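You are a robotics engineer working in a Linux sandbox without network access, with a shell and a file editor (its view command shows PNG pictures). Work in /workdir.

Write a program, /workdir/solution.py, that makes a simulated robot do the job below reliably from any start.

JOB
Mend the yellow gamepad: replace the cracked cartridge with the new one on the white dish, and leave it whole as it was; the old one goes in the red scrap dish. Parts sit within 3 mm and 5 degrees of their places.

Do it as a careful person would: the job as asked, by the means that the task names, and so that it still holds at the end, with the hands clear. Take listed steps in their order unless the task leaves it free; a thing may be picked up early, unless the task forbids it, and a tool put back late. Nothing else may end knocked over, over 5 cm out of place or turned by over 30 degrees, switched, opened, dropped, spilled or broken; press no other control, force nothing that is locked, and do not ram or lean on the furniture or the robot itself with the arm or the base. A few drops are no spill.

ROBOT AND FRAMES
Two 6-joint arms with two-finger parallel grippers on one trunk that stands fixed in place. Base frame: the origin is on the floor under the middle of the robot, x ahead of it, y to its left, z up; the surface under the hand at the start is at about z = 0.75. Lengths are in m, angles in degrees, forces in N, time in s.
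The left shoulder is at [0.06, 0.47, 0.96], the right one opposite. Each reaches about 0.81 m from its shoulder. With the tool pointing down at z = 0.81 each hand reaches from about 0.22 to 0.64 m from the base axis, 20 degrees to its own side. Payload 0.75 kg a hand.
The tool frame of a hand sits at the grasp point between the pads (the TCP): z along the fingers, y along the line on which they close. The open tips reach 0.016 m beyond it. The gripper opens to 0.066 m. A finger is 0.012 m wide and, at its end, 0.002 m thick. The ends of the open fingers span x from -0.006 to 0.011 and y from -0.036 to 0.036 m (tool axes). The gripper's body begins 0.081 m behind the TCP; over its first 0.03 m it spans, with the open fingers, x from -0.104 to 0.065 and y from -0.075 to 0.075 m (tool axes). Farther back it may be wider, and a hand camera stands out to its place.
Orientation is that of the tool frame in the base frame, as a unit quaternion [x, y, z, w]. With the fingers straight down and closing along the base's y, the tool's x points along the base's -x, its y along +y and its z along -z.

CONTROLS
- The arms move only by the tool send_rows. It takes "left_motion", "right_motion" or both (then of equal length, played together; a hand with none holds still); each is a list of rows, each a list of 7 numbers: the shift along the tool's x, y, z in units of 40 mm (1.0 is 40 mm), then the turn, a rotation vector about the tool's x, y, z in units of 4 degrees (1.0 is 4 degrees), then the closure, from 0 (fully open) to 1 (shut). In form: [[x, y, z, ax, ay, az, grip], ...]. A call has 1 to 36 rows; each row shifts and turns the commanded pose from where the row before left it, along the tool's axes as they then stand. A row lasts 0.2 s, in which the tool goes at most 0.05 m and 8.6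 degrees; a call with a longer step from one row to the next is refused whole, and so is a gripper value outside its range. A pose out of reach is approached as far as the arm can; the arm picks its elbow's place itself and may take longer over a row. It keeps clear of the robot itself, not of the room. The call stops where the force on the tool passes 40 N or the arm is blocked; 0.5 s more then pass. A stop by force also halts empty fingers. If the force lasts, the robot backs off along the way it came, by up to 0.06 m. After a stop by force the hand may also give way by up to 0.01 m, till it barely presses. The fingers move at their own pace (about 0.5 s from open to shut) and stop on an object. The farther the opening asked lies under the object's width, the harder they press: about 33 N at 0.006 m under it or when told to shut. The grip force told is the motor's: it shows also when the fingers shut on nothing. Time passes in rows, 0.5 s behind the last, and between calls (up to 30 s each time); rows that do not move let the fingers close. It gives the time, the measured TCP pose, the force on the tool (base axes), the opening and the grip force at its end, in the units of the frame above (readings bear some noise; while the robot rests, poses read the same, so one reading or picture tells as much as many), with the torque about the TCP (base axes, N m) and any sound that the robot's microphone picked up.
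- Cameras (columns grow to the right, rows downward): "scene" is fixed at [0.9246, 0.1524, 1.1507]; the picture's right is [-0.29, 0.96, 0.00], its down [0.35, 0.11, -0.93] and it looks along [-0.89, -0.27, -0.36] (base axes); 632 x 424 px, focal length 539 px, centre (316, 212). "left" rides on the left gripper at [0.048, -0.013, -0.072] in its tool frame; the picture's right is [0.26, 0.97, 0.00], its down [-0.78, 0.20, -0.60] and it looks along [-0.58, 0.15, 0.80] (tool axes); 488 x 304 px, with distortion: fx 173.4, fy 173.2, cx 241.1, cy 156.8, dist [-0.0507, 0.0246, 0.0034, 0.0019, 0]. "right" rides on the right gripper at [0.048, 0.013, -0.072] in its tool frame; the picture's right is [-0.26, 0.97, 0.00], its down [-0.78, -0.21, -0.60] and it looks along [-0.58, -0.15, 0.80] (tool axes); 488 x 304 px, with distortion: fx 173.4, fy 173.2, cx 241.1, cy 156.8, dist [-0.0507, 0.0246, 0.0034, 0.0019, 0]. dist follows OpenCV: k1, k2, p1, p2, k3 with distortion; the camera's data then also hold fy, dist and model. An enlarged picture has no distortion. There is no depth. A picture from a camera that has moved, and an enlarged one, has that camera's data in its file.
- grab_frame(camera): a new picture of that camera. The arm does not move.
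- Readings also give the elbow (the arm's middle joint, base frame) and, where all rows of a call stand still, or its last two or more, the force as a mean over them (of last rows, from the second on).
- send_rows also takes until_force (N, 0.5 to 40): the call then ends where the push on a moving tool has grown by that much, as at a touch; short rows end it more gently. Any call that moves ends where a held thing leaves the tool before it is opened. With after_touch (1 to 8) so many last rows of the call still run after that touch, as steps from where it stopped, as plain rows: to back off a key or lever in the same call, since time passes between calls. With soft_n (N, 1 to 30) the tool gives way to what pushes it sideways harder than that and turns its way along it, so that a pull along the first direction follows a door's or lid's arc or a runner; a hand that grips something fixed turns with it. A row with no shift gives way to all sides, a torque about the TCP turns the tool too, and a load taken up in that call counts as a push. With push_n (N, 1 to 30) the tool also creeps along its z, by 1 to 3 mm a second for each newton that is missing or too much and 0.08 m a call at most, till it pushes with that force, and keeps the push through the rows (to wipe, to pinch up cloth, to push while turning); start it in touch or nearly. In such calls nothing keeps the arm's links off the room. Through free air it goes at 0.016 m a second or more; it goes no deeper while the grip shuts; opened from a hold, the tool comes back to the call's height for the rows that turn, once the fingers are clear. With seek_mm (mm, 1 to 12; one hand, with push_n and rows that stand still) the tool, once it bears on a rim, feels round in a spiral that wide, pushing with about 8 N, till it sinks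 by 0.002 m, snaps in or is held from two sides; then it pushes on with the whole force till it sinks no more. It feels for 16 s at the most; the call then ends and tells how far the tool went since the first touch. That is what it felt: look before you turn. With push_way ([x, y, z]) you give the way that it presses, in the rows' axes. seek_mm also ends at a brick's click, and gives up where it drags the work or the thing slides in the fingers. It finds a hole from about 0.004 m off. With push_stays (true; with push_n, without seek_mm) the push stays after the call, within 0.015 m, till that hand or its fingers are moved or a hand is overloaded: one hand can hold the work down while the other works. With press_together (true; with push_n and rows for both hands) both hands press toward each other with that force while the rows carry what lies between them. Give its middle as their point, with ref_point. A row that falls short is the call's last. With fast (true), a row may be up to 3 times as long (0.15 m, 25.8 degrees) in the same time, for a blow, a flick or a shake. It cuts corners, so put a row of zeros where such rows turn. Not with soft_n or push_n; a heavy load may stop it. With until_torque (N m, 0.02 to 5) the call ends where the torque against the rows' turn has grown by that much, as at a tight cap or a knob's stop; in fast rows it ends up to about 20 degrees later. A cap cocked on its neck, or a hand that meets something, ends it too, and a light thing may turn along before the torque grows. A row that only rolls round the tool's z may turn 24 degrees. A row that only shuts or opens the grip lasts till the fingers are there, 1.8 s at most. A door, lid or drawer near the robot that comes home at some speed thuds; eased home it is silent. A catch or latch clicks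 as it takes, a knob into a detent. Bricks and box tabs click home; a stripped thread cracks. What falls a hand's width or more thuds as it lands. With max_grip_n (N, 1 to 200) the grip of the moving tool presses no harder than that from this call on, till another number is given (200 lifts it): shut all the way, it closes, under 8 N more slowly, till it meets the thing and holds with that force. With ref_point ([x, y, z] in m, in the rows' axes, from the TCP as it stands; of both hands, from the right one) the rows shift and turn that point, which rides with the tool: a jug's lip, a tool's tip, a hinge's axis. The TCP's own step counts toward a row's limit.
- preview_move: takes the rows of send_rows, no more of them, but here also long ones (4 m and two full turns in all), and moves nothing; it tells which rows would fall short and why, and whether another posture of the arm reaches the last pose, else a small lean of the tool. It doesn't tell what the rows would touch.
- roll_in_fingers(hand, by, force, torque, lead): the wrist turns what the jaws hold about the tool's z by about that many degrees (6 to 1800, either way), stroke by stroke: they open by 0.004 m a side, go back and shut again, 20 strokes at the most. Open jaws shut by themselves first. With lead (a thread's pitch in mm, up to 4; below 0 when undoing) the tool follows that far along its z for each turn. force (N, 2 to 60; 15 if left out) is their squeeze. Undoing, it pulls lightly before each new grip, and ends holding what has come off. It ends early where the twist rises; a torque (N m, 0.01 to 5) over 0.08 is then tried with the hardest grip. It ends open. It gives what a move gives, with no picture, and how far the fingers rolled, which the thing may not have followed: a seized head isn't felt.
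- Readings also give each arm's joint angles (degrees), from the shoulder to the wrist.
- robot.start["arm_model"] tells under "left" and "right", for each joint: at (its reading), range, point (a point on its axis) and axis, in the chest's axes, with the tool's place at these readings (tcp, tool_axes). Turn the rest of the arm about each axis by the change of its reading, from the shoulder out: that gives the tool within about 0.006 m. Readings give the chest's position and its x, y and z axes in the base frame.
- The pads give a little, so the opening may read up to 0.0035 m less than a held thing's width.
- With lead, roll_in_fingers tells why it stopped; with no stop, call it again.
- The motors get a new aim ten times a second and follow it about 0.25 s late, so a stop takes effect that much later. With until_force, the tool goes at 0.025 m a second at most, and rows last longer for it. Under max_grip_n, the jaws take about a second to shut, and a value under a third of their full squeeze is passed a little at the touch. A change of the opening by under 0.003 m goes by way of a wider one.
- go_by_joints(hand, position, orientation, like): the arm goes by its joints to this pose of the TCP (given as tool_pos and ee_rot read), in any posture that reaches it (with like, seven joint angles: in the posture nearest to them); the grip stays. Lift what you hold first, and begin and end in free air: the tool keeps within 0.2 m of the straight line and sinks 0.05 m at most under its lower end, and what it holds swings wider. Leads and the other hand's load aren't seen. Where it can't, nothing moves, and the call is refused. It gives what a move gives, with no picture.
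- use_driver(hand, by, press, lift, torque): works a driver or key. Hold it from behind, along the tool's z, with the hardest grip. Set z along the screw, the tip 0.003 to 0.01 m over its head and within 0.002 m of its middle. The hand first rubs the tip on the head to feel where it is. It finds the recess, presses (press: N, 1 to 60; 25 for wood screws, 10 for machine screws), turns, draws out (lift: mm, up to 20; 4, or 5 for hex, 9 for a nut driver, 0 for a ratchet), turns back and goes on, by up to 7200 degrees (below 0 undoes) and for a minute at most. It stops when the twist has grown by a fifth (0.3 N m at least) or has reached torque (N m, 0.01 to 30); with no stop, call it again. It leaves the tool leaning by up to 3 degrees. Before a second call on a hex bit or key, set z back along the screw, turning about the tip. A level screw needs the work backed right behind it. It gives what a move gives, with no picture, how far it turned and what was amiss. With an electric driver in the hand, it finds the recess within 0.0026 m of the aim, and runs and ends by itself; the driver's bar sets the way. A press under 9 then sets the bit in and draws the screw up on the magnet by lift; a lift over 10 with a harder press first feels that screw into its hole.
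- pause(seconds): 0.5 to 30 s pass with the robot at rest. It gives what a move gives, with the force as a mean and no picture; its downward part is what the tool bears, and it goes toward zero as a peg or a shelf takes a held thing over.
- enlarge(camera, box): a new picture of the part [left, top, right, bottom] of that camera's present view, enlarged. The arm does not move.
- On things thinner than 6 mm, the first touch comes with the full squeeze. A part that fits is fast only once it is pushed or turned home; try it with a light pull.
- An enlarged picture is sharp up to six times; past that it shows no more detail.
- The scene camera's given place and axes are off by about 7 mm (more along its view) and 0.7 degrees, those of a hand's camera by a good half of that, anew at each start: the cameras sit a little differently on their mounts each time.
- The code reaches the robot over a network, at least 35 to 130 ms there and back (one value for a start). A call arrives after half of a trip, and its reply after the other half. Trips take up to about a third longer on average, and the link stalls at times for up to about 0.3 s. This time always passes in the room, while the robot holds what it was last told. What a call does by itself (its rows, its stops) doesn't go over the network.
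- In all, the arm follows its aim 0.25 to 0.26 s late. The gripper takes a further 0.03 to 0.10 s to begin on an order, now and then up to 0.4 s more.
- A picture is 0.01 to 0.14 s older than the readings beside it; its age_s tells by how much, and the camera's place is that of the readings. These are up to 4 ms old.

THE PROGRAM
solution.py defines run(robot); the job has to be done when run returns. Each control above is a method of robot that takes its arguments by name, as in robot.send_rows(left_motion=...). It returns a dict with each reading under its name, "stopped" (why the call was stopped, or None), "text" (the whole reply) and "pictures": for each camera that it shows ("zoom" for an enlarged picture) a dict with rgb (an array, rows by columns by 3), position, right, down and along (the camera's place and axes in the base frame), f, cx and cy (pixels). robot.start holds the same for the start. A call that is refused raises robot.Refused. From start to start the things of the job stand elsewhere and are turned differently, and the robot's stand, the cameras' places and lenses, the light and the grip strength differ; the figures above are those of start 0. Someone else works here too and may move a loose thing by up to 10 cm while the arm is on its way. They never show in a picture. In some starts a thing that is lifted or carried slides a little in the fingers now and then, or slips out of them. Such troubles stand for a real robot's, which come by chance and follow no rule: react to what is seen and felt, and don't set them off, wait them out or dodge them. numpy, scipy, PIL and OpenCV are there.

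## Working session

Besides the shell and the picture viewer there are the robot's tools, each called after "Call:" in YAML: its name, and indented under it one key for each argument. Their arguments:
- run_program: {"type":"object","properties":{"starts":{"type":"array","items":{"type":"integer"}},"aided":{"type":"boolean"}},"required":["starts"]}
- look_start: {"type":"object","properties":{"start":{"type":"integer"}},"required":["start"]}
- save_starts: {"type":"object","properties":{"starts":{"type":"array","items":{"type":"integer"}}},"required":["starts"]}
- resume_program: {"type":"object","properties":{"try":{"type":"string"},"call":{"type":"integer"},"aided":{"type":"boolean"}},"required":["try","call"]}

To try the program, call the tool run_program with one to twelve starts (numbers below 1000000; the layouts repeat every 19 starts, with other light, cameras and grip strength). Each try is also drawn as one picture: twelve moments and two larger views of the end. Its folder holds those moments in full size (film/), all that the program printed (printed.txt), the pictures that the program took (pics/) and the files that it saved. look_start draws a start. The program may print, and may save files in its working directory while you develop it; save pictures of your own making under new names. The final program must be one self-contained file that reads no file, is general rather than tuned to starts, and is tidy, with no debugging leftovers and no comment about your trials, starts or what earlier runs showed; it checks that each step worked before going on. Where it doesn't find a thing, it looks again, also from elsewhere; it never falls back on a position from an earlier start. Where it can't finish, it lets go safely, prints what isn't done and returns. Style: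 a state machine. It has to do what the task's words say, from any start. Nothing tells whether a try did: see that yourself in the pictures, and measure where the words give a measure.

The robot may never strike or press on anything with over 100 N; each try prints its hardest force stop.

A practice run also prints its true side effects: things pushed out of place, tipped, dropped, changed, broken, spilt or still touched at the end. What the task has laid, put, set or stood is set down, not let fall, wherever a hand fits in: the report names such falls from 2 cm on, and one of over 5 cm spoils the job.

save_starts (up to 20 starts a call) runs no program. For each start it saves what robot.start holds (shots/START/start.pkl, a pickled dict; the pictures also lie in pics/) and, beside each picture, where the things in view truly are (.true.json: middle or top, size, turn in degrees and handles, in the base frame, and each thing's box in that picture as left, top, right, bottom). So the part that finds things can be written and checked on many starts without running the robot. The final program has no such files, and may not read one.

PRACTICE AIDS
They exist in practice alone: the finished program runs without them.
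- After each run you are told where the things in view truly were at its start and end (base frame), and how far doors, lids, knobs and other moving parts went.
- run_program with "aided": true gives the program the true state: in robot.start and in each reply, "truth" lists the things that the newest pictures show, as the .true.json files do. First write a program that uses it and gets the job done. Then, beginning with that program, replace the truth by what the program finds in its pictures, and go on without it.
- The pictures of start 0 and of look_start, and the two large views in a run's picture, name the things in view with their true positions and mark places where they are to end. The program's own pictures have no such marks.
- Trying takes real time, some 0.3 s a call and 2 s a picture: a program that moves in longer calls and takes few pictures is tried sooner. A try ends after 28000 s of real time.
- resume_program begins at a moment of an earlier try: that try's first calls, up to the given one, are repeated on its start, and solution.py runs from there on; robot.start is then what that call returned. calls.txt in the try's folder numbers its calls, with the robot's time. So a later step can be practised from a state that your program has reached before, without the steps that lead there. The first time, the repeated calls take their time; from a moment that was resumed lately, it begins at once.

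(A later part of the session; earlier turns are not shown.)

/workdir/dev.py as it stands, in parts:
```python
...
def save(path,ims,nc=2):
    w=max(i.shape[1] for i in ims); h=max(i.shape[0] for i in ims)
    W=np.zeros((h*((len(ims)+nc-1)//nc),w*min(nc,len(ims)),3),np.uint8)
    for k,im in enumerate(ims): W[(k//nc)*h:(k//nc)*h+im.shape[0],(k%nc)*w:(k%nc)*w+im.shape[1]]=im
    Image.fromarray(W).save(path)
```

View /workdir/tmp/a.png

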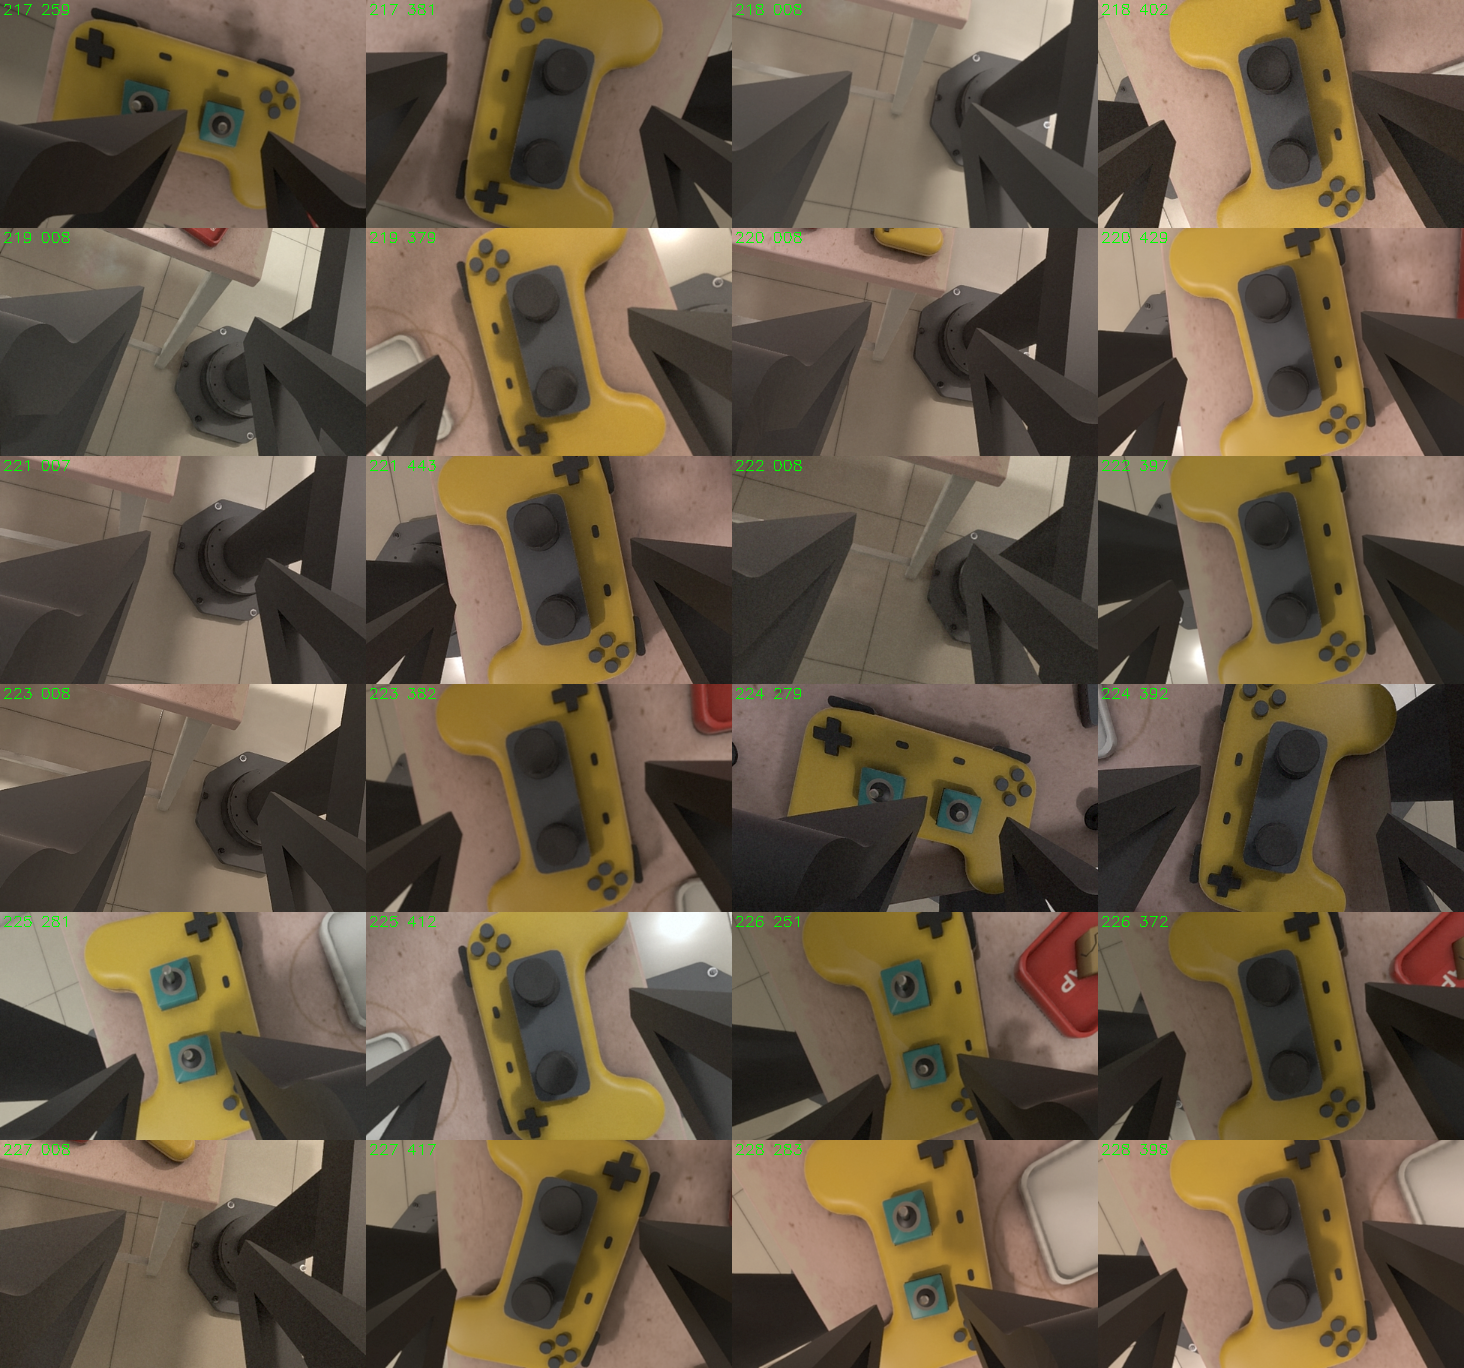

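```bash
cd /workdir && cat > sheet2.py <<'E'
import sys,glob,cv2,numpy as np
tiles=[]
for r in sys.argv[1:]:
    P=sorted(glob.glob('runs/%s/pics/*zoom*.png'%r)); sc=[]
    for i,p in enumerate(P):
        im=cv2.imread(p).astype(float)+3; s=im.sum(2); b,g,rr=[im[...,k]/s for k in range(3)]
        teal=((g-rr)>0.1); yel=((g-b)>0.17)&(abs(rr-g)<0.2)
        sc.append(teal.mean()>0.05 and yel.mean()>0.3)
    k=max(i for i,x in enumerate(sc) if x)
    for p in (P[k-1],P[k]):
        im=cv2.resize(cv2.imread(p),(366,228)); im=(255*(im/255.)**0.7).astype(np.uint8)
        cv2.putText(im,r[-3:]+' '+p.split('/')[-1][:3],(2,14),0,0.5,(0,255,0),1); tiles.append(im)
while len(tiles)%4: tiles.append(tiles[0]*0)
cv2.imwrite('tmp/a.png',np.vstack([np.hstack(tiles[i:i+4]) for i in range(0,len(tiles),4)]))
E
python sheet2.py 052_start221 052_start227; md5sum solution.py
```

```text
24243c008b4b6c18eb8a26d8832498e8  solution.py
```

View /workdir/tmp/a.png

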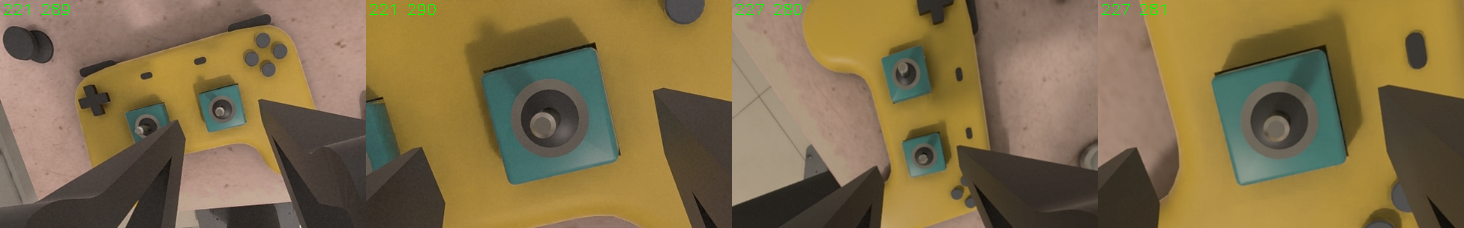

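Call:
run_program:
  starts: [229,230,231,232,233,234,235,4021,7356,15889,60412,333777]

```text
start 229: the program ran to its end; ended at 496 s after 391 calls; force stops 0; side effects: none; picture: runs/053_start229/film.png
truly, at the start (base frame, m): yellow gamepad middle [0.397, 0.104, 0.765], turned -74.0 degrees; cartridge middle [0.368, -0.033, 0.764], turned -79.0 degrees; stick cover middle [0.402, 0.106, 0.781], turned -74.0 degrees; thumb grip middle [0.396, 0.127, 0.796], turned -74.0 degrees; thumb grip middle [0.408, 0.085, 0.796], turned -74.0 degrees; red scrap dish top [0.515, 0.122, 0.754], turned -90.0 degrees; red scrap dish middle [0.515, 0.122, 0.758], turned -90.0 degrees; white dish middle [0.498, -0.038, 0.754], turned -90.0 degrees; service card middle [0.569, -0.075, 0.79], turned -90.0 degrees; kitchen scale tare button middle [0.624, 0.015, 0.769], slid to -0.0 (shut 0.0, open 0.002)
truly, at the end (base frame, m): yellow gamepad middle [0.389, 0.104, 0.765], turned -77.0 degrees; cartridge middle [0.4, 0.085, 0.783], turned -77.0 degrees; stick cover middle [0.395, 0.106, 0.781], turned -77.0 degrees; thumb grip middle [0.389, 0.127, 0.796], turned -75.0 degrees; thumb grip middle [0.4, 0.084, 0.796], turned -75.0 degrees; cracked cartridge middle [0.517, 0.12, 0.768], turned -75.0 degrees; red scrap dish top [0.515, 0.122, 0.754], turned -90.0 degrees; red scrap dish middle [0.515, 0.122, 0.758], turned -90.0 degrees; iron's power key middle [0.628, -0.184, 0.772], slid to -0.0 (shut 0.0, open 0.002); service card middle [0.569, -0.075, 0.79], turned -90.0 degrees; cordless soldering iron middle [0.628, -0.183, 0.762], turned -90.0 degrees; white dish middle [0.498, -0.038, 0.754], turned -90.0 degrees; soldering tray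 middle [0.665, -0.19, 0.757], turned -90.0 degrees; green circuit board middle [0.692, -0.24, 0.756], turned -90.0 degrees
truly, parts that move: kitchen scale tare button slides from 0 (shut) to 2 (open) mm: -0 at the start, -0 to -0 on the way, -0 at the end; iron's power key slides from 0 (shut) to 2 (open) mm: -0 at the start, -0 to -0 on the way, -0 at the end; curing drawer slides from 0 (shut) to 92 (open) mm: 0 at the start, 0 to 0 on the way, 0 at the end

start 230: the program ran to its end; ended at 443 s after 359 calls; force stops 0; side effects: none; picture: runs/053_start230/film.png
truly, at the start (base frame, m): yellow gamepad middle [0.275, 0.025, 0.765], turned -99.0 degrees; cartridge middle [0.328, -0.105, 0.764], turned -32.0 degrees; stick cover middle [0.28, 0.024, 0.781], turned -99.0 degrees; thumb grip middle [0.284, 0.046, 0.796], turned -99.0 degrees; thumb grip middle [0.277, 0.003, 0.796], turned -99.0 degrees; red scrap dish top [0.404, 0.079, 0.754], turned -19.0 degrees; red scrap dish middle [0.404, 0.079, 0.758], turned -19.0 degrees; kitchen scale tare button middle [0.524, 0.015, 0.769], slid to -0.0 (shut 0.0, open 0.002); white dish middle [0.398, -0.038, 0.754], turned -90.0 degrees; service card middle [0.469, -0.075, 0.79], turned -90.0 degrees; kitchen scale middle [0.61, 0.07, 0.759], turned -90.0 degrees; iron's power key middle [0.528, -0.184, 0.772], slid to -0.0 (shut 0.0, open 0.002); cordless soldering iron middle [0.528, -0.183, 0.762], turned -90.0 degrees; soldering tray middle [0.565, -0.19, 0.757], turned -90.0 degrees
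truly, at the end (base frame, m): yellow gamepad middle [0.271, 0.025, 0.765], turned -99.0 degrees; stick cover middle [0.277, 0.024, 0.781], turned -99.0 degrees; thumb grip middle [0.28, 0.046, 0.796], turned -100.0 degrees; thumb grip middle [0.273, 0.003, 0.796], turned -99.0 degrees; cracked cartridge middle [0.406, 0.077, 0.768], turned -93.0 degrees; red scrap dish top [0.404, 0.079, 0.754], turned -18.0 degrees; iron's power key middle [0.528, -0.184, 0.772], slid to -0.0 (shut 0.0, open 0.002); cordless soldering iron middle [0.528, -0.183, 0.762], turned -90.0 degrees; soldering tray middle [0.565, -0.19, 0.757], turned -90.0 degrees; green circuit board middle [0.592, -0.24, 0.756], turned -90.0 degrees; service card middle [0.469, -0.075, 0.79], turned -90.0 degrees; red scrap dish middle [0.404, 0.079, 0.758], turned -18.0 degrees; white dish middle [0.398, -0.038, 0.754], turned -90.0 degrees; thumb stick middle [0.526, -0.62, 0.782], turned to -0.0 degrees (shut 0.0, open 20.0); kitchen scale tare button middle [0.524, 0.015, 0.769], slid to -0.0 (shut 0.0, open 0.002); thumb stick middle [0.586, -0.589, 0.783], turned to -0.0 degrees (shut 0.0, open 20.0)
truly, parts that move: kitchen scale tare button slides from 0 (shut) to 2 (open) mm: -0 at the start, -0 to -0 on the way, -0 at the end; iron's power key slides from 0 (shut) to 2 (open) mm: -0 at the start, -0 to -0 on the way, -0 at the end; thumb stick turns from 0 (shut) to 20 (open) degrees: -0 at the start, -0 to -0 on the way, -0 at the end; thumb stick turns from 0 (shut) to 20 (open) degrees: -0 at the start, -0 to -0 on the way, -0 at the end; thumb stick turns from 0 (shut) to 20 (open) degrees: -0 at the start, -0 to -0 on the way, -0 at the end

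start 231: the program ran to its end; ended at 449 s after 342 calls; force stops 0; side effects: none; picture: runs/053_start231/film.png
truly, at the start (base frame, m): yellow gamepad middle [0.328, -0.185, 0.765], turned -92.0 degrees; cartridge middle [0.44, -0.024, 0.764], turned -166.0 degrees; stick cover middle [0.333, -0.185, 0.781], turned -92.0 degrees; thumb grip middle [0.334, -0.163, 0.796], turned -92.0 degrees; thumb grip middle [0.333, -0.207, 0.796], turned -92.0 degrees; red scrap dish top [0.323, -0.026, 0.754], turned -81.0 degrees; red scrap dish middle [0.323, -0.026, 0.758], turned -81.0 degrees; white dish middle [0.448, -0.188, 0.754], turned -90.0 degrees; service card middle [0.519, -0.225, 0.79], turned -90.0 degrees; iron's power key middle [0.578, -0.334, 0.772], slid to -0.0 (shut 0.0, open 0.002); kitchen scale middle [0.66, -0.08, 0.759], turned -90.0 degrees; cordless soldering iron middle [0.578, -0.333, 0.762], turned -90.0 degrees; soldering tray middle [0.615, -0.34, 0.757], turned -90.0 degrees; green circuit board middle [0.642, -0.39, 0.756], turned -90.0 degrees
truly, at the end (base frame, m): yellow gamepad middle [0.322, -0.184, 0.765], turned -91.0 degrees; cartridge middle [0.327, -0.205, 0.783], turned 179.0 degrees; stick cover middle [0.327, -0.184, 0.781], turned -91.0 degrees; thumb grip middle [0.328, -0.162, 0.796], turned -92.0 degrees; thumb grip middle [0.327, -0.206, 0.796], turned -90.0 degrees; cracked cartridge middle [0.322, -0.025, 0.768], turned -97.0 degrees; red scrap dish top [0.323, -0.026, 0.754], turned -81.0 degrees; service card middle [0.519, -0.225, 0.79], turned -90.0 degrees; white dish middle [0.448, -0.188, 0.754], turned -90.0 degrees; iron's power key middle [0.578, -0.334, 0.772],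 slid to -0.0 (shut 0.0, open 0.002); cordless soldering iron middle [0.578, -0.333, 0.762], turned -90.0 degrees; soldering tray middle [0.615, -0.34, 0.757], turned -90.0 degrees; kitchen scale tare button middle [0.574, -0.135, 0.769], slid to -0.0 (shut 0.0, open 0.002); green circuit board middle [0.642, -0.39, 0.756], turned -90.0 degrees; red scrap dish middle [0.323, -0.026, 0.758], turned -81.0 degrees
truly, parts that move: iron's power key slides from 0 (shut) to 2 (open) mm: -0 at the start, -0 to -0 on the way, -0 at the end; kitchen scale tare button slides from 0 (shut) to 2 (open) mm: -0 at the start, -0 to -0 on the way, -0 at the end

start 232: the program ran to its end; ended at 500 s after 389 calls; force stops 0; side effects: none; picture: runs/053_start232/film.png
truly, at the start (base frame, m): yellow gamepad middle [0.393, -0.079, 0.765], turned -81.0 degrees; cartridge middle [0.56, -0.048, 0.764], turned -70.0 degrees; stick cover middle [0.399, -0.078, 0.781], turned -81.0 degrees; thumb grip middle [0.395, -0.056, 0.796], turned -81.0 degrees; thumb grip middle [0.402, -0.1, 0.796], turned -81.0 degrees; red scrap dish top [0.515, 0.022, 0.754], turned -90.0 degrees; red scrap dish middle [0.515, 0.022, 0.758], turned -90.0 degrees; white dish middle [0.498, -0.138, 0.754], turned -90.0 degrees; service card middle [0.569, -0.175, 0.79], turned -90.0 degrees; kitchen scale tare button middle [0.624, -0.085, 0.769], slid to -0.0 (shut 0.0, open 0.002)
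truly, at the end (base frame, m): yellow gamepad middle [0.388, -0.077, 0.765], turned -80.0 degrees; stick cover middle [0.394, -0.076, 0.781], turned -80.0 degrees; thumb grip middle [0.39, -0.054, 0.796], turned -81.0 degrees; thumb grip middle [0.397, -0.098, 0.796], turned -81.0 degrees; cracked cartridge middle [0.515, 0.019, 0.768], turned -76.0 degrees; red scrap dish top [0.515, 0.022, 0.754], turned -90.0 degrees; service card middle [0.569, -0.175, 0.79], turned -90.0 degrees; white dish middle [0.498, -0.138, 0.754], turned -90.0 degrees; cordless soldering iron middle [0.628, -0.283, 0.762], turned -90.0 degrees; soldering tray middle [0.665, -0.29, 0.757], turned -90.0 degrees; kitchen scale tare button middle [0.624, -0.085, 0.769], slid to -0.0 (shut 0.0, open 0.002); red scrap dish middle [0.515, 0.022, 0.758], turned -90.0 degrees
truly, parts that move: kitchen scale tare button slides from 0 (shut) to 2 (open) mm: -0 at the start, -0 to -0 on the way, -0 at the end

start 233: the program ran to its end; ended at 431 s after 337 calls; force stops 0; side effects: none; picture: runs/053_start233/film.png
truly, at the start (base frame, m): yellow gamepad middle [0.336, 0.045, 0.765], turned -103.0 degrees; cartridge middle [0.484, -0.013, 0.764], turned 128.0 degrees; stick cover middle [0.342, 0.044, 0.781], turned -103.0 degrees; thumb grip middle [0.347, 0.066, 0.796], turned -103.0 degrees; thumb grip middle [0.337, 0.023, 0.796], turned -103.0 degrees; red scrap dish top [0.465, 0.072, 0.754], turned -90.0 degrees; red scrap dish middle [0.465, 0.072, 0.758], turned -90.0 degrees; white dish middle [0.448, -0.088, 0.754], turned -90.0 degrees; service card middle [0.519, -0.125, 0.79], turned -90.0 degrees; kitchen scale tare button middle [0.574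, -0.035, 0.769], slid to -0.0 (shut 0.0, open 0.002); cordless soldering iron middle [0.578, -0.233, 0.762], turned -90.0 degrees; kitchen scale middle [0.66, 0.02, 0.759], turned -90.0 degrees; iron's power key middle [0.578, -0.234, 0.772], slid to -0.0 (shut 0.0, open 0.002)
truly, at the end (base frame, m): yellow gamepad middle [0.338, 0.046, 0.765], turned -102.0 degrees; cartridge middle [0.339, 0.023, 0.783], turned 168.0 degrees; stick cover middle [0.344, 0.045, 0.781], turned -102.0 degrees; thumb grip middle [0.348, 0.067, 0.796], turned -104.0 degrees; thumb grip middle [0.339, 0.024, 0.796], turned -102.0 degrees; cracked cartridge middle [0.467, 0.07, 0.768], turned -105.0 degrees; red scrap dish top [0.465, 0.072, 0.754], turned -90.0 degrees; service card middle [0.519, -0.125, 0.79], turned -90.0 degrees; cordless soldering iron middle [0.578, -0.233, 0.762], turned -90.0 degrees; white dish middle [0.448, -0.088, 0.754], turned -90.0 degrees; soldering tray middle [0.615, -0.24, 0.757], turned -90.0 degrees; red scrap dish middle [0.465, 0.072, 0.758], turned -90.0 degrees; kitchen scale tare button middle [0.574, -0.035, 0.769], slid to -0.0 (shut 0.0, open 0.002)
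truly, parts that move: kitchen scale tare button slides from 0 (shut) to 2 (open) mm: -0 at the start, -0 to -0 on the way, -0 at the end; iron's power key slides from 0 (shut) to 2 (open) mm: -0 at the start, -0 to -0 on the way, -0 at the end; curing drawer slides from 0 (shut) to 92 (open) mm: 0 at the start, 0 to 0 on the way, 0 at the end

start 234: the program ran to its end; ended at 446 s after 363 calls; force stops 0; side effects: none; picture: runs/053_start234/film.png
truly, at the start (base frame, m): yellow gamepad middle [0.335, -0.169, 0.765], turned -100.0 degrees; cartridge middle [0.337, 0.02, 0.764], turned 151.0 degrees; stick cover middle [0.341, -0.17, 0.781], turned -100.0 degrees; thumb grip middle [0.345, -0.148, 0.796], turned -100.0 degrees; thumb grip middle [0.337, -0.192, 0.796], turned -100.0 degrees; red scrap dish top [0.433, -0.02, 0.754], turned 15.0 degrees; red scrap dish middle [0.433, -0.02, 0.758], turned 15.0 degrees; cordless soldering iron middle [0.578, -0.283, 0.762], turned -90.0 degrees; white dish middle [0.448, -0.138, 0.754], turned -90.0 degrees; service card middle [0.519, -0.175, 0.79], turned -90.0 degrees; soldering tray middle [0.615, -0.29, 0.757], turned -90.0 degrees; green circuit board middle [0.642, -0.34, 0.756], turned -90.0 degrees; kitchen scale tare button middle [0.574, -0.085, 0.769], slid to -0.0 (shut 0.0, open 0.002); kitchen scale middle [0.66, -0.03, 0.759], turned -90.0 degrees; blue circuit board middle [0.735, -0.31, 0.753], turned -90.0 degrees; thumb stick middle [0.576, -0.72, 0.782], turned to -0.0 degrees (shut 0.0, open 20.0)
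truly, at the end (base frame, m): yellow gamepad middle [0.334, -0.167, 0.765], turned -100.0 degrees; cartridge middle [0.336, -0.19, 0.783], turned 171.0 degrees; stick cover middle [0.339, -0.168, 0.781], turned -99.0 degrees; thumb grip middle [0.343, -0.146, 0.796], turned -100.0 degrees; thumb grip middle [0.336, -0.19, 0.796], turned -100.0 degrees; cracked cartridge middle [0.433, -0.018, 0.768], turned -105.0 degrees; red scrap dish top [0.433, -0.02, 0.754], turned 15.0 degrees; service card middle [0.519, -0.175, 0.79], turned -90.0 degrees; white dish middle [0.448, -0.138, 0.754], turned -90.0 degrees; cordless soldering iron middle [0.578, -0.283, 0.762], turned -90.0 degrees; soldering tray middle [0.615, -0.29, 0.757], turned -90.0 degrees; kitchen scale tare button middle [0.574, -0.085, 0.769], slid to -0.0 (shut 0.0, open 0.002); red scrap dish middle [0.433, -0.02, 0.758], turned 15.0 degrees
truly, parts that move: kitchen scale tare button slides from 0 (shut) to 2 (open) mm: -0 at the start, -0 to -0 on the way, -0 at the end; thumb stick turns from 0 (shut) to 20 (open) degrees: -0 at the start, -0 to -0 on the way, -0 at the end; curing drawer slides from 0 (shut) to 92 (open) mm: 0 at the start, 0 to 0 on the way, 0 at the end; iron's power key slides from 0 (shut) to 2 (open) mm: -0 at the start, -0 to -0 on the way, -0 at the end

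start 235: the program ran to its end; ended at 457 s after 378 calls; force stops 0; side effects: none; picture: runs/053_start235/film.png
truly, at the start (base frame, m): yellow gamepad middle [0.376, -0.094, 0.765], turned -74.0 degrees; cartridge middle [0.421, -0.29, 0.764], turned 18.0 degrees; stick cover middle [0.381, -0.092, 0.781], turned -74.0 degrees; thumb grip middle [0.375, -0.071, 0.796], turned -74.0 degrees; thumb grip middle [0.387, -0.113, 0.796], turned -74.0 degrees; red scrap dish top [0.516, -0.089, 0.754], turned 75.0 degrees; service card middle [0.569, -0.225, 0.79], turned -90.0 degrees; white dish middle [0.498, -0.188, 0.754], turned -90.0 degrees; iron's power key middle [0.628, -0.334, 0.772], slid to -0.0 (shut 0.0, open 0.002); cordless soldering iron middle [0.628, -0.333, 0.762], turned -90.0 degrees; soldering tray middle [0.665, -0.34, 0.757], turned -90.0 degrees; red scrap dish middle [0.516, -0.089, 0.758], turned 75.0 degrees; kitchen scale tare button middle [0.624, -0.135, 0.769], slid to -0.0 (shut 0.0, open 0.002); green circuit board middle [0.692, -0.39, 0.756], turned -90.0 degrees
truly, at the end (base frame, m): yellow gamepad middle [0.371, -0.097, 0.765], turned -75.0 degrees; stick cover middle [0.376, -0.095, 0.781], turned -74.0 degrees; thumb grip middle [0.37, -0.074, 0.796], turned -75.0 degrees; thumb grip middle [0.382, -0.116, 0.796], turned -73.0 degrees; cracked cartridge middle [0.517, -0.09, 0.768], turned 0.0 degrees; red scrap dish top [0.516, -0.089, 0.754], turned 75.0 degrees; white dish middle [0.498, -0.188, 0.754], turned -90.0 degrees; service card middle [0.569, -0.225, 0.79], turned -90.0 degrees; iron's power key middle [0.628, -0.334, 0.772], slid to -0.0 (shut 0.0, open 0.002); cordless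 soldering iron middle [0.628, -0.333, 0.762], turned -90.0 degrees; red scrap dish middle [0.516, -0.089, 0.758], turned 75.0 degrees; kitchen scale tare button middle [0.624, -0.135, 0.769], slid to -0.0 (shut 0.0, open 0.002); soldering tray middle [0.665, -0.34, 0.757], turned -90.0 degrees; green circuit board middle [0.692, -0.39, 0.756], turned -90.0 degrees
truly, parts that move: iron's power key slides from 0 (shut) to 2 (open) mm: -0 at the start, -0 to -0 on the way, -0 at the end; kitchen scale tare button slides from 0 (shut) to 2 (open) mm: -0 at the start, -0 to -0 on the way, -0 at the end

start 4021: the program ran to its end; ended at 438 s after 362 calls; force stops 0; side effects: none; picture: runs/053_start4021/film.png
truly, at the start (base frame, m): yellow gamepad middle [0.43, 0.004, 0.765], turned -83.0 degrees; cartridge middle [0.494, -0.186, 0.764], turned -8.0 degrees; stick cover middle [0.435, 0.004, 0.781], turned -83.0 degrees; thumb grip middle [0.433, 0.026, 0.796], turned -83.0 degrees; thumb grip middle [0.438, -0.017, 0.796], turned -83.0 degrees; red scrap dish top [0.565, 0.072, 0.754], turned -90.0 degrees; white dish middle [0.548, -0.088, 0.754], turned -90.0 degrees; red scrap dish middle [0.565, 0.072, 0.758], turned -90.0 degrees; service card middle [0.619, -0.125, 0.79], turned -90.0 degrees; iron's power key middle [0.678, -0.234, 0.772], slid to -0.0 (shut 0.0, open 0.002); cordless soldering iron middle [0.678, -0.233, 0.762], turned -90.0 degrees; kitchen scale tare button middle [0.674, -0.035, 0.769], slid to -0.0 (shut 0.0, open 0.002)
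truly, at the end (base frame, m): yellow gamepad middle [0.424, -0.004, 0.765], turned -83.0 degrees; cartridge middle [0.433, -0.025, 0.783], turned 7.0 degrees; stick cover middle [0.43, -0.003, 0.781], turned -83.0 degrees; thumb grip middle [0.427, 0.019, 0.796], turned -84.0 degrees; thumb grip middle [0.433, -0.025, 0.796], turned -82.0 degrees; cracked cartridge middle [0.567, 0.07, 0.768], turned -61.0 degrees; red scrap dish top [0.565, 0.072, 0.754], turned -90.0 degrees; white dish middle [0.548, -0.088, 0.754], turned -90.0 degrees; service card middle [0.619, -0.125, 0.79], turned -90.0 degrees; iron's power key middle [0.678, -0.234, 0.772], slid to -0.0 (shut 0.0, open 0.002); red scrap dish middle [0.565, 0.072, 0.758], turned -90.0 degrees; cordless soldering iron middle [0.678, -0.233, 0.762], turned -90.0 degrees
truly, parts that move: iron's power key slides from 0 (shut) to 2 (open) mm: -0 at the start, -0 to -0 on the way, -0 at the end; kitchen scale tare button slides from 0 (shut) to 2 (open) mm: -0 at the start, -0 to -0 on the way, -0 at the end; curing drawer slides from 0 (shut) to 92 (open) mm: 0 at the start, 0 to 0 on the way, 0 at the end

start 7356: the program ran to its end; ended at 418 s after 341 calls; force stops 0; side effects: none; picture: runs/053_start7356/film.png
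truly, at the start (base frame, m): yellow gamepad middle [0.328, -0.185, 0.765], turned -92.0 degrees; cartridge middle [0.44, -0.024, 0.764], turned -166.0 degrees; stick cover middle [0.333, -0.185, 0.781], turned -92.0 degrees; thumb grip middle [0.334, -0.163, 0.796], turned -92.0 degrees; thumb grip middle [0.333, -0.207, 0.796], turned -92.0 degrees; red scrap dish top [0.323, -0.026, 0.754], turned -81.0 degrees; red scrap dish middle [0.323, -0.026, 0.758], turned -81.0 degrees; service card middle [0.519, -0.225, 0.79], turned -90.0 degrees; iron's power key middle [0.578, -0.334, 0.772], slid to -0.0 (shut 0.0, open 0.002); white dish middle [0.448, -0.188, 0.754], turned -90.0 degrees; cordless soldering iron middle [0.578, -0.333, 0.762], turned -90.0 degrees; soldering tray middle [0.615, -0.34, 0.757], turned -90.0 degrees; green circuit board middle [0.642, -0.39, 0.756], turned -90.0 degrees; kitchen scale tare button middle [0.574, -0.135, 0.769], slid to -0.0 (shut 0.0, open 0.002)
truly, at the end (base frame, m): yellow gamepad middle [0.319, -0.186, 0.765], turned -93.0 degrees; cartridge middle [0.323, -0.209, 0.783], turned 177.0 degrees; stick cover middle [0.325, -0.187, 0.781], turned -93.0 degrees; thumb grip middle [0.326, -0.165, 0.796], turned -92.0 degrees; thumb grip middle [0.323, -0.209, 0.796], turned -91.0 degrees; cracked cartridge middle [0.323, -0.026, 0.768], turned -96.0 degrees; red scrap dish top [0.323, -0.026, 0.754], turned -81.0 degrees; service card middle [0.519, -0.225, 0.79], turned -90.0 degrees; white dish middle [0.448, -0.188, 0.754], turned -90.0 degrees; iron's power key middle [0.578, -0.334, 0.772], slid to -0.0 (shut 0.0, open 0.002); cordless soldering iron middle [0.578, -0.333, 0.762], turned -90.0 degrees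; soldering tray middle [0.615, -0.34, 0.757], turned -90.0 degrees; kitchen scale tare button middle [0.574, -0.135, 0.769], slid to -0.0 (shut 0.0, open 0.002); green circuit board middle [0.642, -0.39, 0.756], turned -90.0 degrees; red scrap dish middle [0.323, -0.026, 0.758], turned -81.0 degrees
truly, parts that move: iron's power key slides from 0 (shut) to 2 (open) mm: -0 at the start, -0 to -0 on the way, -0 at the end; kitchen scale tare button slides from 0 (shut) to 2 (open) mm: -0 at the start, -0 to -0 on the way, -0 at the end

start 15889: the program ran to its end; ended at 492 s after 413 calls; force stops 0; side effects: none; picture: runs/053_start15889/film.png
truly, at the start (base frame, m): yellow gamepad middle [0.336, 0.045, 0.765], turned -103.0 degrees; cartridge middle [0.484, -0.013, 0.764], turned 128.0 degrees; stick cover middle [0.342, 0.044, 0.781], turned -103.0 degrees; thumb grip middle [0.347, 0.066, 0.796], turned -103.0 degrees; thumb grip middle [0.337, 0.023, 0.796], turned -103.0 degrees; red scrap dish top [0.465, 0.072, 0.754], turned -90.0 degrees; red scrap dish middle [0.465, 0.072, 0.758], turned -90.0 degrees; white dish middle [0.448, -0.088, 0.754], turned -90.0 degrees; service card middle [0.519, -0.125, 0.79], turned -90.0 degrees; kitchen scale tare button middle [0.574, -0.035, 0.769], slid to -0.0 (shut 0.0, open 0.002); kitchen scale middle [0.66, 0.02, 0.759], turned -90.0 degrees; cordless soldering iron middle [0.578, -0.233, 0.762], turned -90.0 degrees; iron's power key middle [0.578, -0.234, 0.772], slid to -0.0 (shut 0.0, open 0.002)
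truly, at the end (base frame, m): yellow gamepad middle [0.334, 0.038, 0.765], turned -103.0 degrees; cartridge middle [0.334, 0.016, 0.783], turned 167.0 degrees; stick cover middle [0.339, 0.037, 0.781], turned -103.0 degrees; thumb grip middle [0.344, 0.059, 0.796], turned -104.0 degrees; thumb grip middle [0.335, 0.016, 0.796], turned -101.0 degrees; cracked cartridge middle [0.467, 0.069, 0.768], turned -105.0 degrees; red scrap dish top [0.465, 0.072, 0.754], turned -90.0 degrees; iron's power key middle [0.578, -0.234, 0.772], slid to -0.0 (shut 0.0, open 0.002); service card middle [0.519, -0.125, 0.79], turned -90.0 degrees; cordless soldering iron middle [0.578, -0.233, 0.762], turned -90.0 degrees; white dish middle [0.448, -0.088, 0.754], turned -90.0 degrees; red scrap dish middle [0.465, 0.072, 0.758], turned -90.0 degrees; soldering tray middle [0.615, -0.24, 0.757], turned -90.0 degrees; kitchen scale tare button middle [0.574, -0.035, 0.769], slid to -0.0 (shut 0.0, open 0.002)
truly, parts that move: kitchen scale tare button slides from 0 (shut) to 2 (open) mm: -0 at the start, -0 to -0 on the way, -0 at the end; iron's power key slides from 0 (shut) to 2 (open) mm: -0 at the start, -0 to -0 on the way, -0 at the end; curing drawer slides from 0 (shut) to 92 (open) mm: 0 at the start, 0 to 0 on the way, 0 at the end

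start 60412: the program ran to its end; ended at 505 s after 366 calls; force stops 0; side effects: none; picture: runs/053_start60412/film.png
truly, at the start (base frame, m): yellow gamepad middle [0.379, 0.038, 0.765], turned -82.0 degrees; cartridge middle [0.537, -0.012, 0.764], turned -177.0 degrees; stick cover middle [0.385, 0.039, 0.781], turned -82.0 degrees; thumb grip middle [0.382, 0.061, 0.796], turned -82.0 degrees; thumb grip middle [0.388, 0.017, 0.796], turned -82.0 degrees; red scrap dish top [0.515, 0.072, 0.754], turned -90.0 degrees; white dish middle [0.498, -0.088, 0.754], turned -90.0 degrees; service card middle [0.569, -0.125, 0.79], turned -90.0 degrees; red scrap dish middle [0.515, 0.072, 0.758], turned -90.0 degrees; kitchen scale tare button middle [0.624, -0.035, 0.769], slid to -0.0 (shut 0.0, open 0.002); cordless soldering iron middle [0.628, -0.233, 0.762], turned -90.0 degrees; soldering tray middle [0.665, -0.24, 0.757], turned -90.0 degrees
truly, at the end (base frame, m): yellow gamepad middle [0.38, 0.034, 0.765], turned -82.0 degrees; cartridge middle [0.388, 0.013, 0.783], turned -172.0 degrees; stick cover middle [0.385, 0.035, 0.781], turned -82.0 degrees; thumb grip middle [0.382, 0.057, 0.796], turned -83.0 degrees; thumb grip middle [0.388, 0.013, 0.796], turned -83.0 degrees; cracked cartridge middle [0.516, 0.07, 0.768], turned -75.0 degrees; red scrap dish top [0.515, 0.072, 0.754], turned -90.0 degrees; service card middle [0.569, -0.125, 0.79], turned -90.0 degrees; white dish middle [0.498, -0.088, 0.754], turned -90.0 degrees; cordless soldering iron middle [0.628, -0.233, 0.762], turned -90.0 degrees; red scrap dish middle [0.515, 0.072, 0.758], turned -90.0 degrees; soldering tray middle [0.665, -0.24, 0.757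], turned -90.0 degrees; green circuit board middle [0.692, -0.29, 0.756], turned -90.0 degrees
truly, parts that move: kitchen scale tare button slides from 0 (shut) to 2 (open) mm: -0 at the start, -0 to -0 on the way, -0 at the end; iron's power key slides from 0 (shut) to 2 (open) mm: -0 at the start, -0 to -0 on the way, -0 at the end; curing drawer slides from 0 (shut) to 92 (open) mm: 0 at the start, 0 to 0 on the way, 0 at the end

start 333777: the program ran to its end; ended at 524 s after 405 calls; force stops 0; side effects: none; picture: runs/053_start333777/film.png
truly, at the start (base frame, m): yellow gamepad middle [0.393, -0.079, 0.765], turned -81.0 degrees; cartridge middle [0.56, -0.048, 0.764], turned -70.0 degrees; stick cover middle [0.399, -0.078, 0.781], turned -81.0 degrees; thumb grip middle [0.395, -0.056, 0.796], turned -81.0 degrees; thumb grip middle [0.402, -0.1, 0.796], turned -81.0 degrees; red scrap dish top [0.515, 0.022, 0.754], turned -90.0 degrees; red scrap dish middle [0.515, 0.022, 0.758], turned -90.0 degrees; white dish middle [0.498, -0.138, 0.754], turned -90.0 degrees; kitchen scale tare button middle [0.624, -0.085, 0.769], slid to -0.0 (shut 0.0, open 0.002); service card middle [0.569, -0.175, 0.79], turned -90.0 degrees; kitchen scale middle [0.71, -0.03, 0.759], turned -90.0 degrees
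truly, at the end (base frame, m): yellow gamepad middle [0.386, -0.083, 0.765], turned -80.0 degrees; cartridge middle [0.387, -0.061, 0.783], turned -80.0 degrees; stick cover middle [0.391, -0.082, 0.781], turned -80.0 degrees; thumb grip middle [0.387, -0.06, 0.796], turned -81.0 degrees; thumb grip middle [0.395, -0.104, 0.796], turned -80.0 degrees; cracked cartridge middle [0.516, 0.018, 0.768], turned -76.0 degrees; red scrap dish top [0.515, 0.022, 0.754], turned -90.0 degrees; service card middle [0.569, -0.175, 0.79], turned -90.0 degrees; white dish middle [0.498, -0.138, 0.754], turned -90.0 degrees; cordless soldering iron middle [0.628, -0.283, 0.762], turned -90.0 degrees; soldering tray middle [0.665, -0.29, 0.757], turned -90.0 degrees; red scrap dish middle [0.515, 0.022, 0.758], turned -90.0 degrees; green circuit board middle [0.692, -0.34, 0.756], turned -90.0 degrees; kitchen scale tare button middle [0.624, -0.085, 0.769], slid to -0.0 (shut 0.0, open 0.002)
truly, parts that move: kitchen scale tare button slides from 0 (shut) to 2 (open) mm: -0 at the start, -0 to -0 on the way, -0 at the end; iron's power key slides from 0 (shut) to 2 (open) mm: -0 at the start, -0 to -0 on the way, -0 at the end
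Trouble in SEAT: the thumb grip does not show in the fingers
```

```bash
cd /workdir && python sheet2.py 053_start230 053_start232 053_start235 053_start333777 && cp tmp/a.png tmp/b.png && python - <<'E'
import glob,cv2,numpy as np,os
r='runs/053_start333777'
P=sorted(glob.glob(r+'/pics/*.png')); names=[os.path.basename(p) for p in P]
wide=[i for i,n in enumerate(names) if 'zoom' not in n]
print([names[i][:9] for i in wide])
print([l.strip() for l in open(r+'/calls.txt') if 'grab_frame' in l])
E
```

```text
['000_left.', '000_right', '000_scene', '018_left.', '020_right', '038_left.', '040_right', '084_left.', '138_right', '188_right', '287_right', '402_left.', '404_right', '410_left.', '412_right', '415_left.', '417_right']
['15 17.2 s grab_frame', '17 18.5 s grab_frame', '33 33.7 s grab_frame', '35 34.7 s grab_frame', '70 85.0 s grab_frame', '114 148.2 s grab_frame', '158 208.9 s grab_frame', '249 335.5 s grab_frame', '358 462.0 s grab_frame', '360 463.3 s grab_frame', '365 470.6 s grab_frame', '367 471.4 s grab_frame', '370 480.9 s grab_frame', '372 481.8 s grab_frame']
```

View /workdir/tmp/b.png

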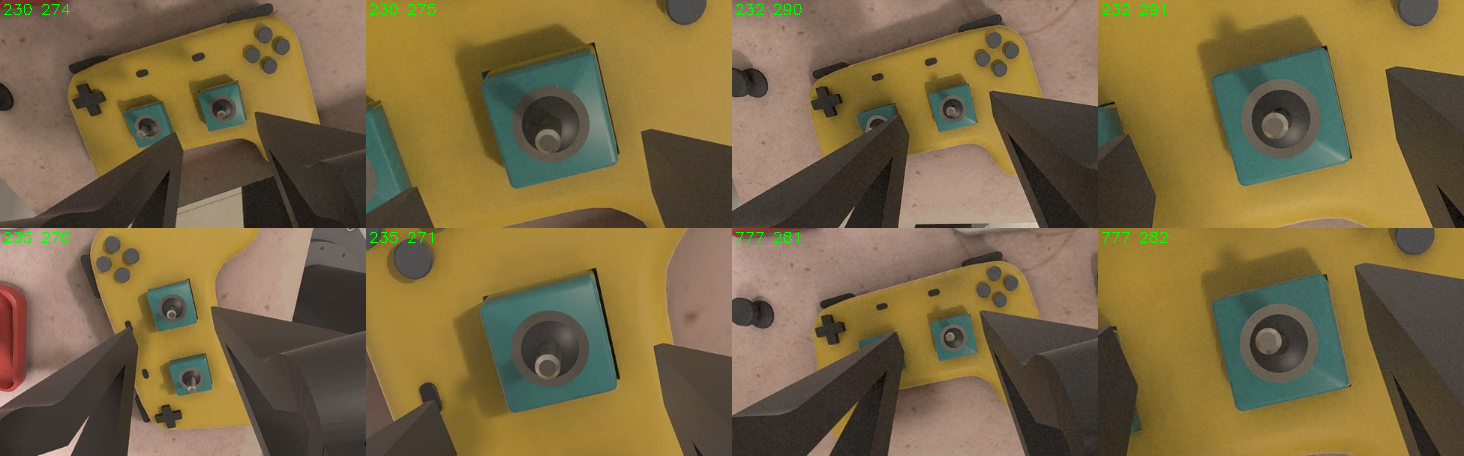

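```bash
cd /workdir && md5sum solution.py old/solution_052.py && python3 -m py_compile solution.py && wc -l solution.py && grep -nE "open\(|truth|pickle|imwrite|imread|np\.load|np\.save" solution.py; cat runs/053_start333777/printed.txt; ls runs/053_start333777/pics | grep png | awk -F_ '$1+0>=370 && $1+0<=420'; sed -n 370,420p runs/053_start333777/calls.txt | cut -c1-200
```

```text
24243c008b4b6c18eb8a26d8832498e8  solution.py
24243c008b4b6c18eb8a26d8832498e8  old/solution_052.py
1752 solution.py
Trouble in SEAT: the thumb grip does not show in the fingers
373_zoom.png
375_zoom.png
378_zoom.png
382_zoom.png
384_zoom.png
385_zoom.png
386_zoom.png
388_zoom.png
389_zoom.png
391_zoom.png
393_zoom.png
395_zoom.png
396_zoom.png
402_left.png
403_zoom.png
404_right.png
405_zoom.png
406_zoom.png
410_left.png
411_zoom.png
412_right.png
415_left.png
416_zoom.png
417_right.png
418_zoom.png
370 480.9 s grab_frame
371 481.6 s enlarge
372 481.8 s grab_frame
373 482.6 s enlarge
374 486.9 s send_rows
375 492.3 s send_rows
376 492.4 s enlarge
377 492.5 s enlarge
378 492.7 s enlarge
379 494.6 s send_rows
380 494.6 s enlarge
381 494.8 s enlarge
382 496.3 s send_rows
383 496.4 s enlarge
384 496.6 s enlarge
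385 498.5 s send_rows
386 498.5 s enlarge
387 498.8 s enlarge
388 500.6 s send_rows
389 500.6 s enlarge
390 500.8 s enlarge
391 501.7 s send_rows
392 502.7 s send_rows
393 504.8 s send_rows
394 504.9 s enlarge
395 505.1 s enlarge
396 513.2 s send_rows
397 517.6 s send_rows
398 518.5 s send_rows
399 518.6 s enlarge
400 518.7 s enlarge
401 519.0 s enlarge
402 519.2 s enlarge
403 519.3 s enlarge
404 521.0 s send_rows
405 524.4 s send_rows
```

```bash
cd /workdir && grep -n "does not show in the fingers" -B45 -A12 solution.py | head -150
```

```text
1291-        if fit is None and reach < FAR:
1292-            fit = self.fit_thing(hand, thing, view, thing.pose, FAR)
1293-        if fit is None and thing in self.loose_parts():
1294-            self.lose(thing, thing.pose)
1295-        finder, seen = hand, fit and fit.pose
1296-        for eye in (hand, self.other(hand)):
1297-            if seen is None:
1298-                finder, seen = eye, self.search(eye, thing, eye.picture())
1299-        if seen is None:
1300-            raise Trouble("the %s is not in sight" % thing.name)
1301-        if thing.place is Place.LOST:
1302-            self.note_found(finder, thing, seen)
1303-            raise Moved()
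1304-        level = self.resting(finder, thing, seen, thing.pose)
1305-        change = gap_between(thing.pose, level)
1306-        stayed = size_of(change[:3]) < reach and size_of(change[3:]) < 12 * DEG
1307-        if thing is not self.pad:
1308-            thing.pose = level
1309-        elif stayed or finder.stale:
1310-            finder.stale = False
1311-        else:
1312-            thing.pose, self.other(finder).stale = level, True
1313-        finder.anchor(seen, thing.pose)
1314-        if not stayed or finder is not hand:
1315-            raise Moved()
1316-        return view
1317-
1318-    def look_at_held(self, hand):
1319-        """Measures how a part lies in the fingers; the last measure stands unless the part has clearly slid."""
1320-        part = hand.part
1321-        if abs(hand.gap - part.gap) > 3 * MM:
1322-            raise Trouble("the %s is not well in the fingers" % part.name)
1323-        if part.tipped:
1324-            return
1325-        view = hand.close_up(apply(hand.pose @ hand.hold, part.middle), part.span)
1326-        behind = [(thing.solids, inverse(hand.pose) @ thing.pose) for thing in (self.dish, self.pad)]
1327-        shot = view, hand.mount, part.solids, behind, [(finger_solids(hand.gap), np.eye(4))]
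1328-        unchanged = Fit([shot], hand.hold, [1e-6] * 6, 0, part.middle).share if hand.hold_seen else 0
1329-        for reach in (4 * MM, 12 * MM):
1330-            fit = fitted([shot], hand.hold, [0.004, 0.0003, 0.004, 0.005, 0.06, 0.005], reach, part.middle)
1331-            if unchanged > max(fit.share - 0.15, 0.5):
1332-                return
1333-            if fit.share > 0.5 and fit.count > 25:
1334-                hand.hold, hand.hold_seen = fit.pose, True
1335-                return
1336:        raise Trouble("the %s does not show in the fingers" % part.name)
1337-
1338-    def sits_well(self, hand, part):
1339-        """Whether a close look shows a part in its seat."""
1340-        seat = self.pad.pose @ part.seat
1341-        view = hand.close_up(apply(seat, part.middle), part.span)
1342-        under = shell_solids() + (moved(cover_solids(0), 0, PAD_TOP) if part in self.grips else [])
1343-        solids = part.solids if part.snaps else cartridge_solids(part.colour, PAD_TOP - SOCKET_FLOOR)
1344-        over = [grip for grip in self.grips if part is self.cover and grip.place is Place.PAD]
1345-        ahead = [(grip.solids, self.pose_of(grip)) for grip in over]
1346-        shot = view, hand.camera, solids, [(under, self.pad.pose)], ahead + hand.bodies()
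1347-        fit = fitted([shot], seat, [0.001, 0.001, 0.004, 0.03, 0.03, 0.02], 3 * MM, part.middle)
1348-        off = gap_between(seat @ pose(part.middle), fit.pose @ pose(part.middle))
```

```bash
cd /workdir && python3 - <<'E'
from PIL import Image, ImageDraw
import glob
fs=[f for f in sorted(glob.glob('runs/053_start333777/pics/*.png')) if 378<=int(f.split('/')[-1].split('_')[0])<=412]
W,H=380,280
cols=4
rows=(len(fs)+cols-1)//cols
im=Image.new('RGB',(W*cols,H*rows))
for i,f in enumerate(fs):
    a=Image.open(f).convert('RGB'); a.thumbnail((W,H))
    ImageDraw.Draw(a).text((4,4),f.split('/')[-1],fill=(255,0,0))
    im.paste(a,((i%cols)*W,(i//cols)*H))
im.save('/tmp/t333777.png'); print(im.size,len(fs))
E
```

```text
(1520, 1400) 19
```

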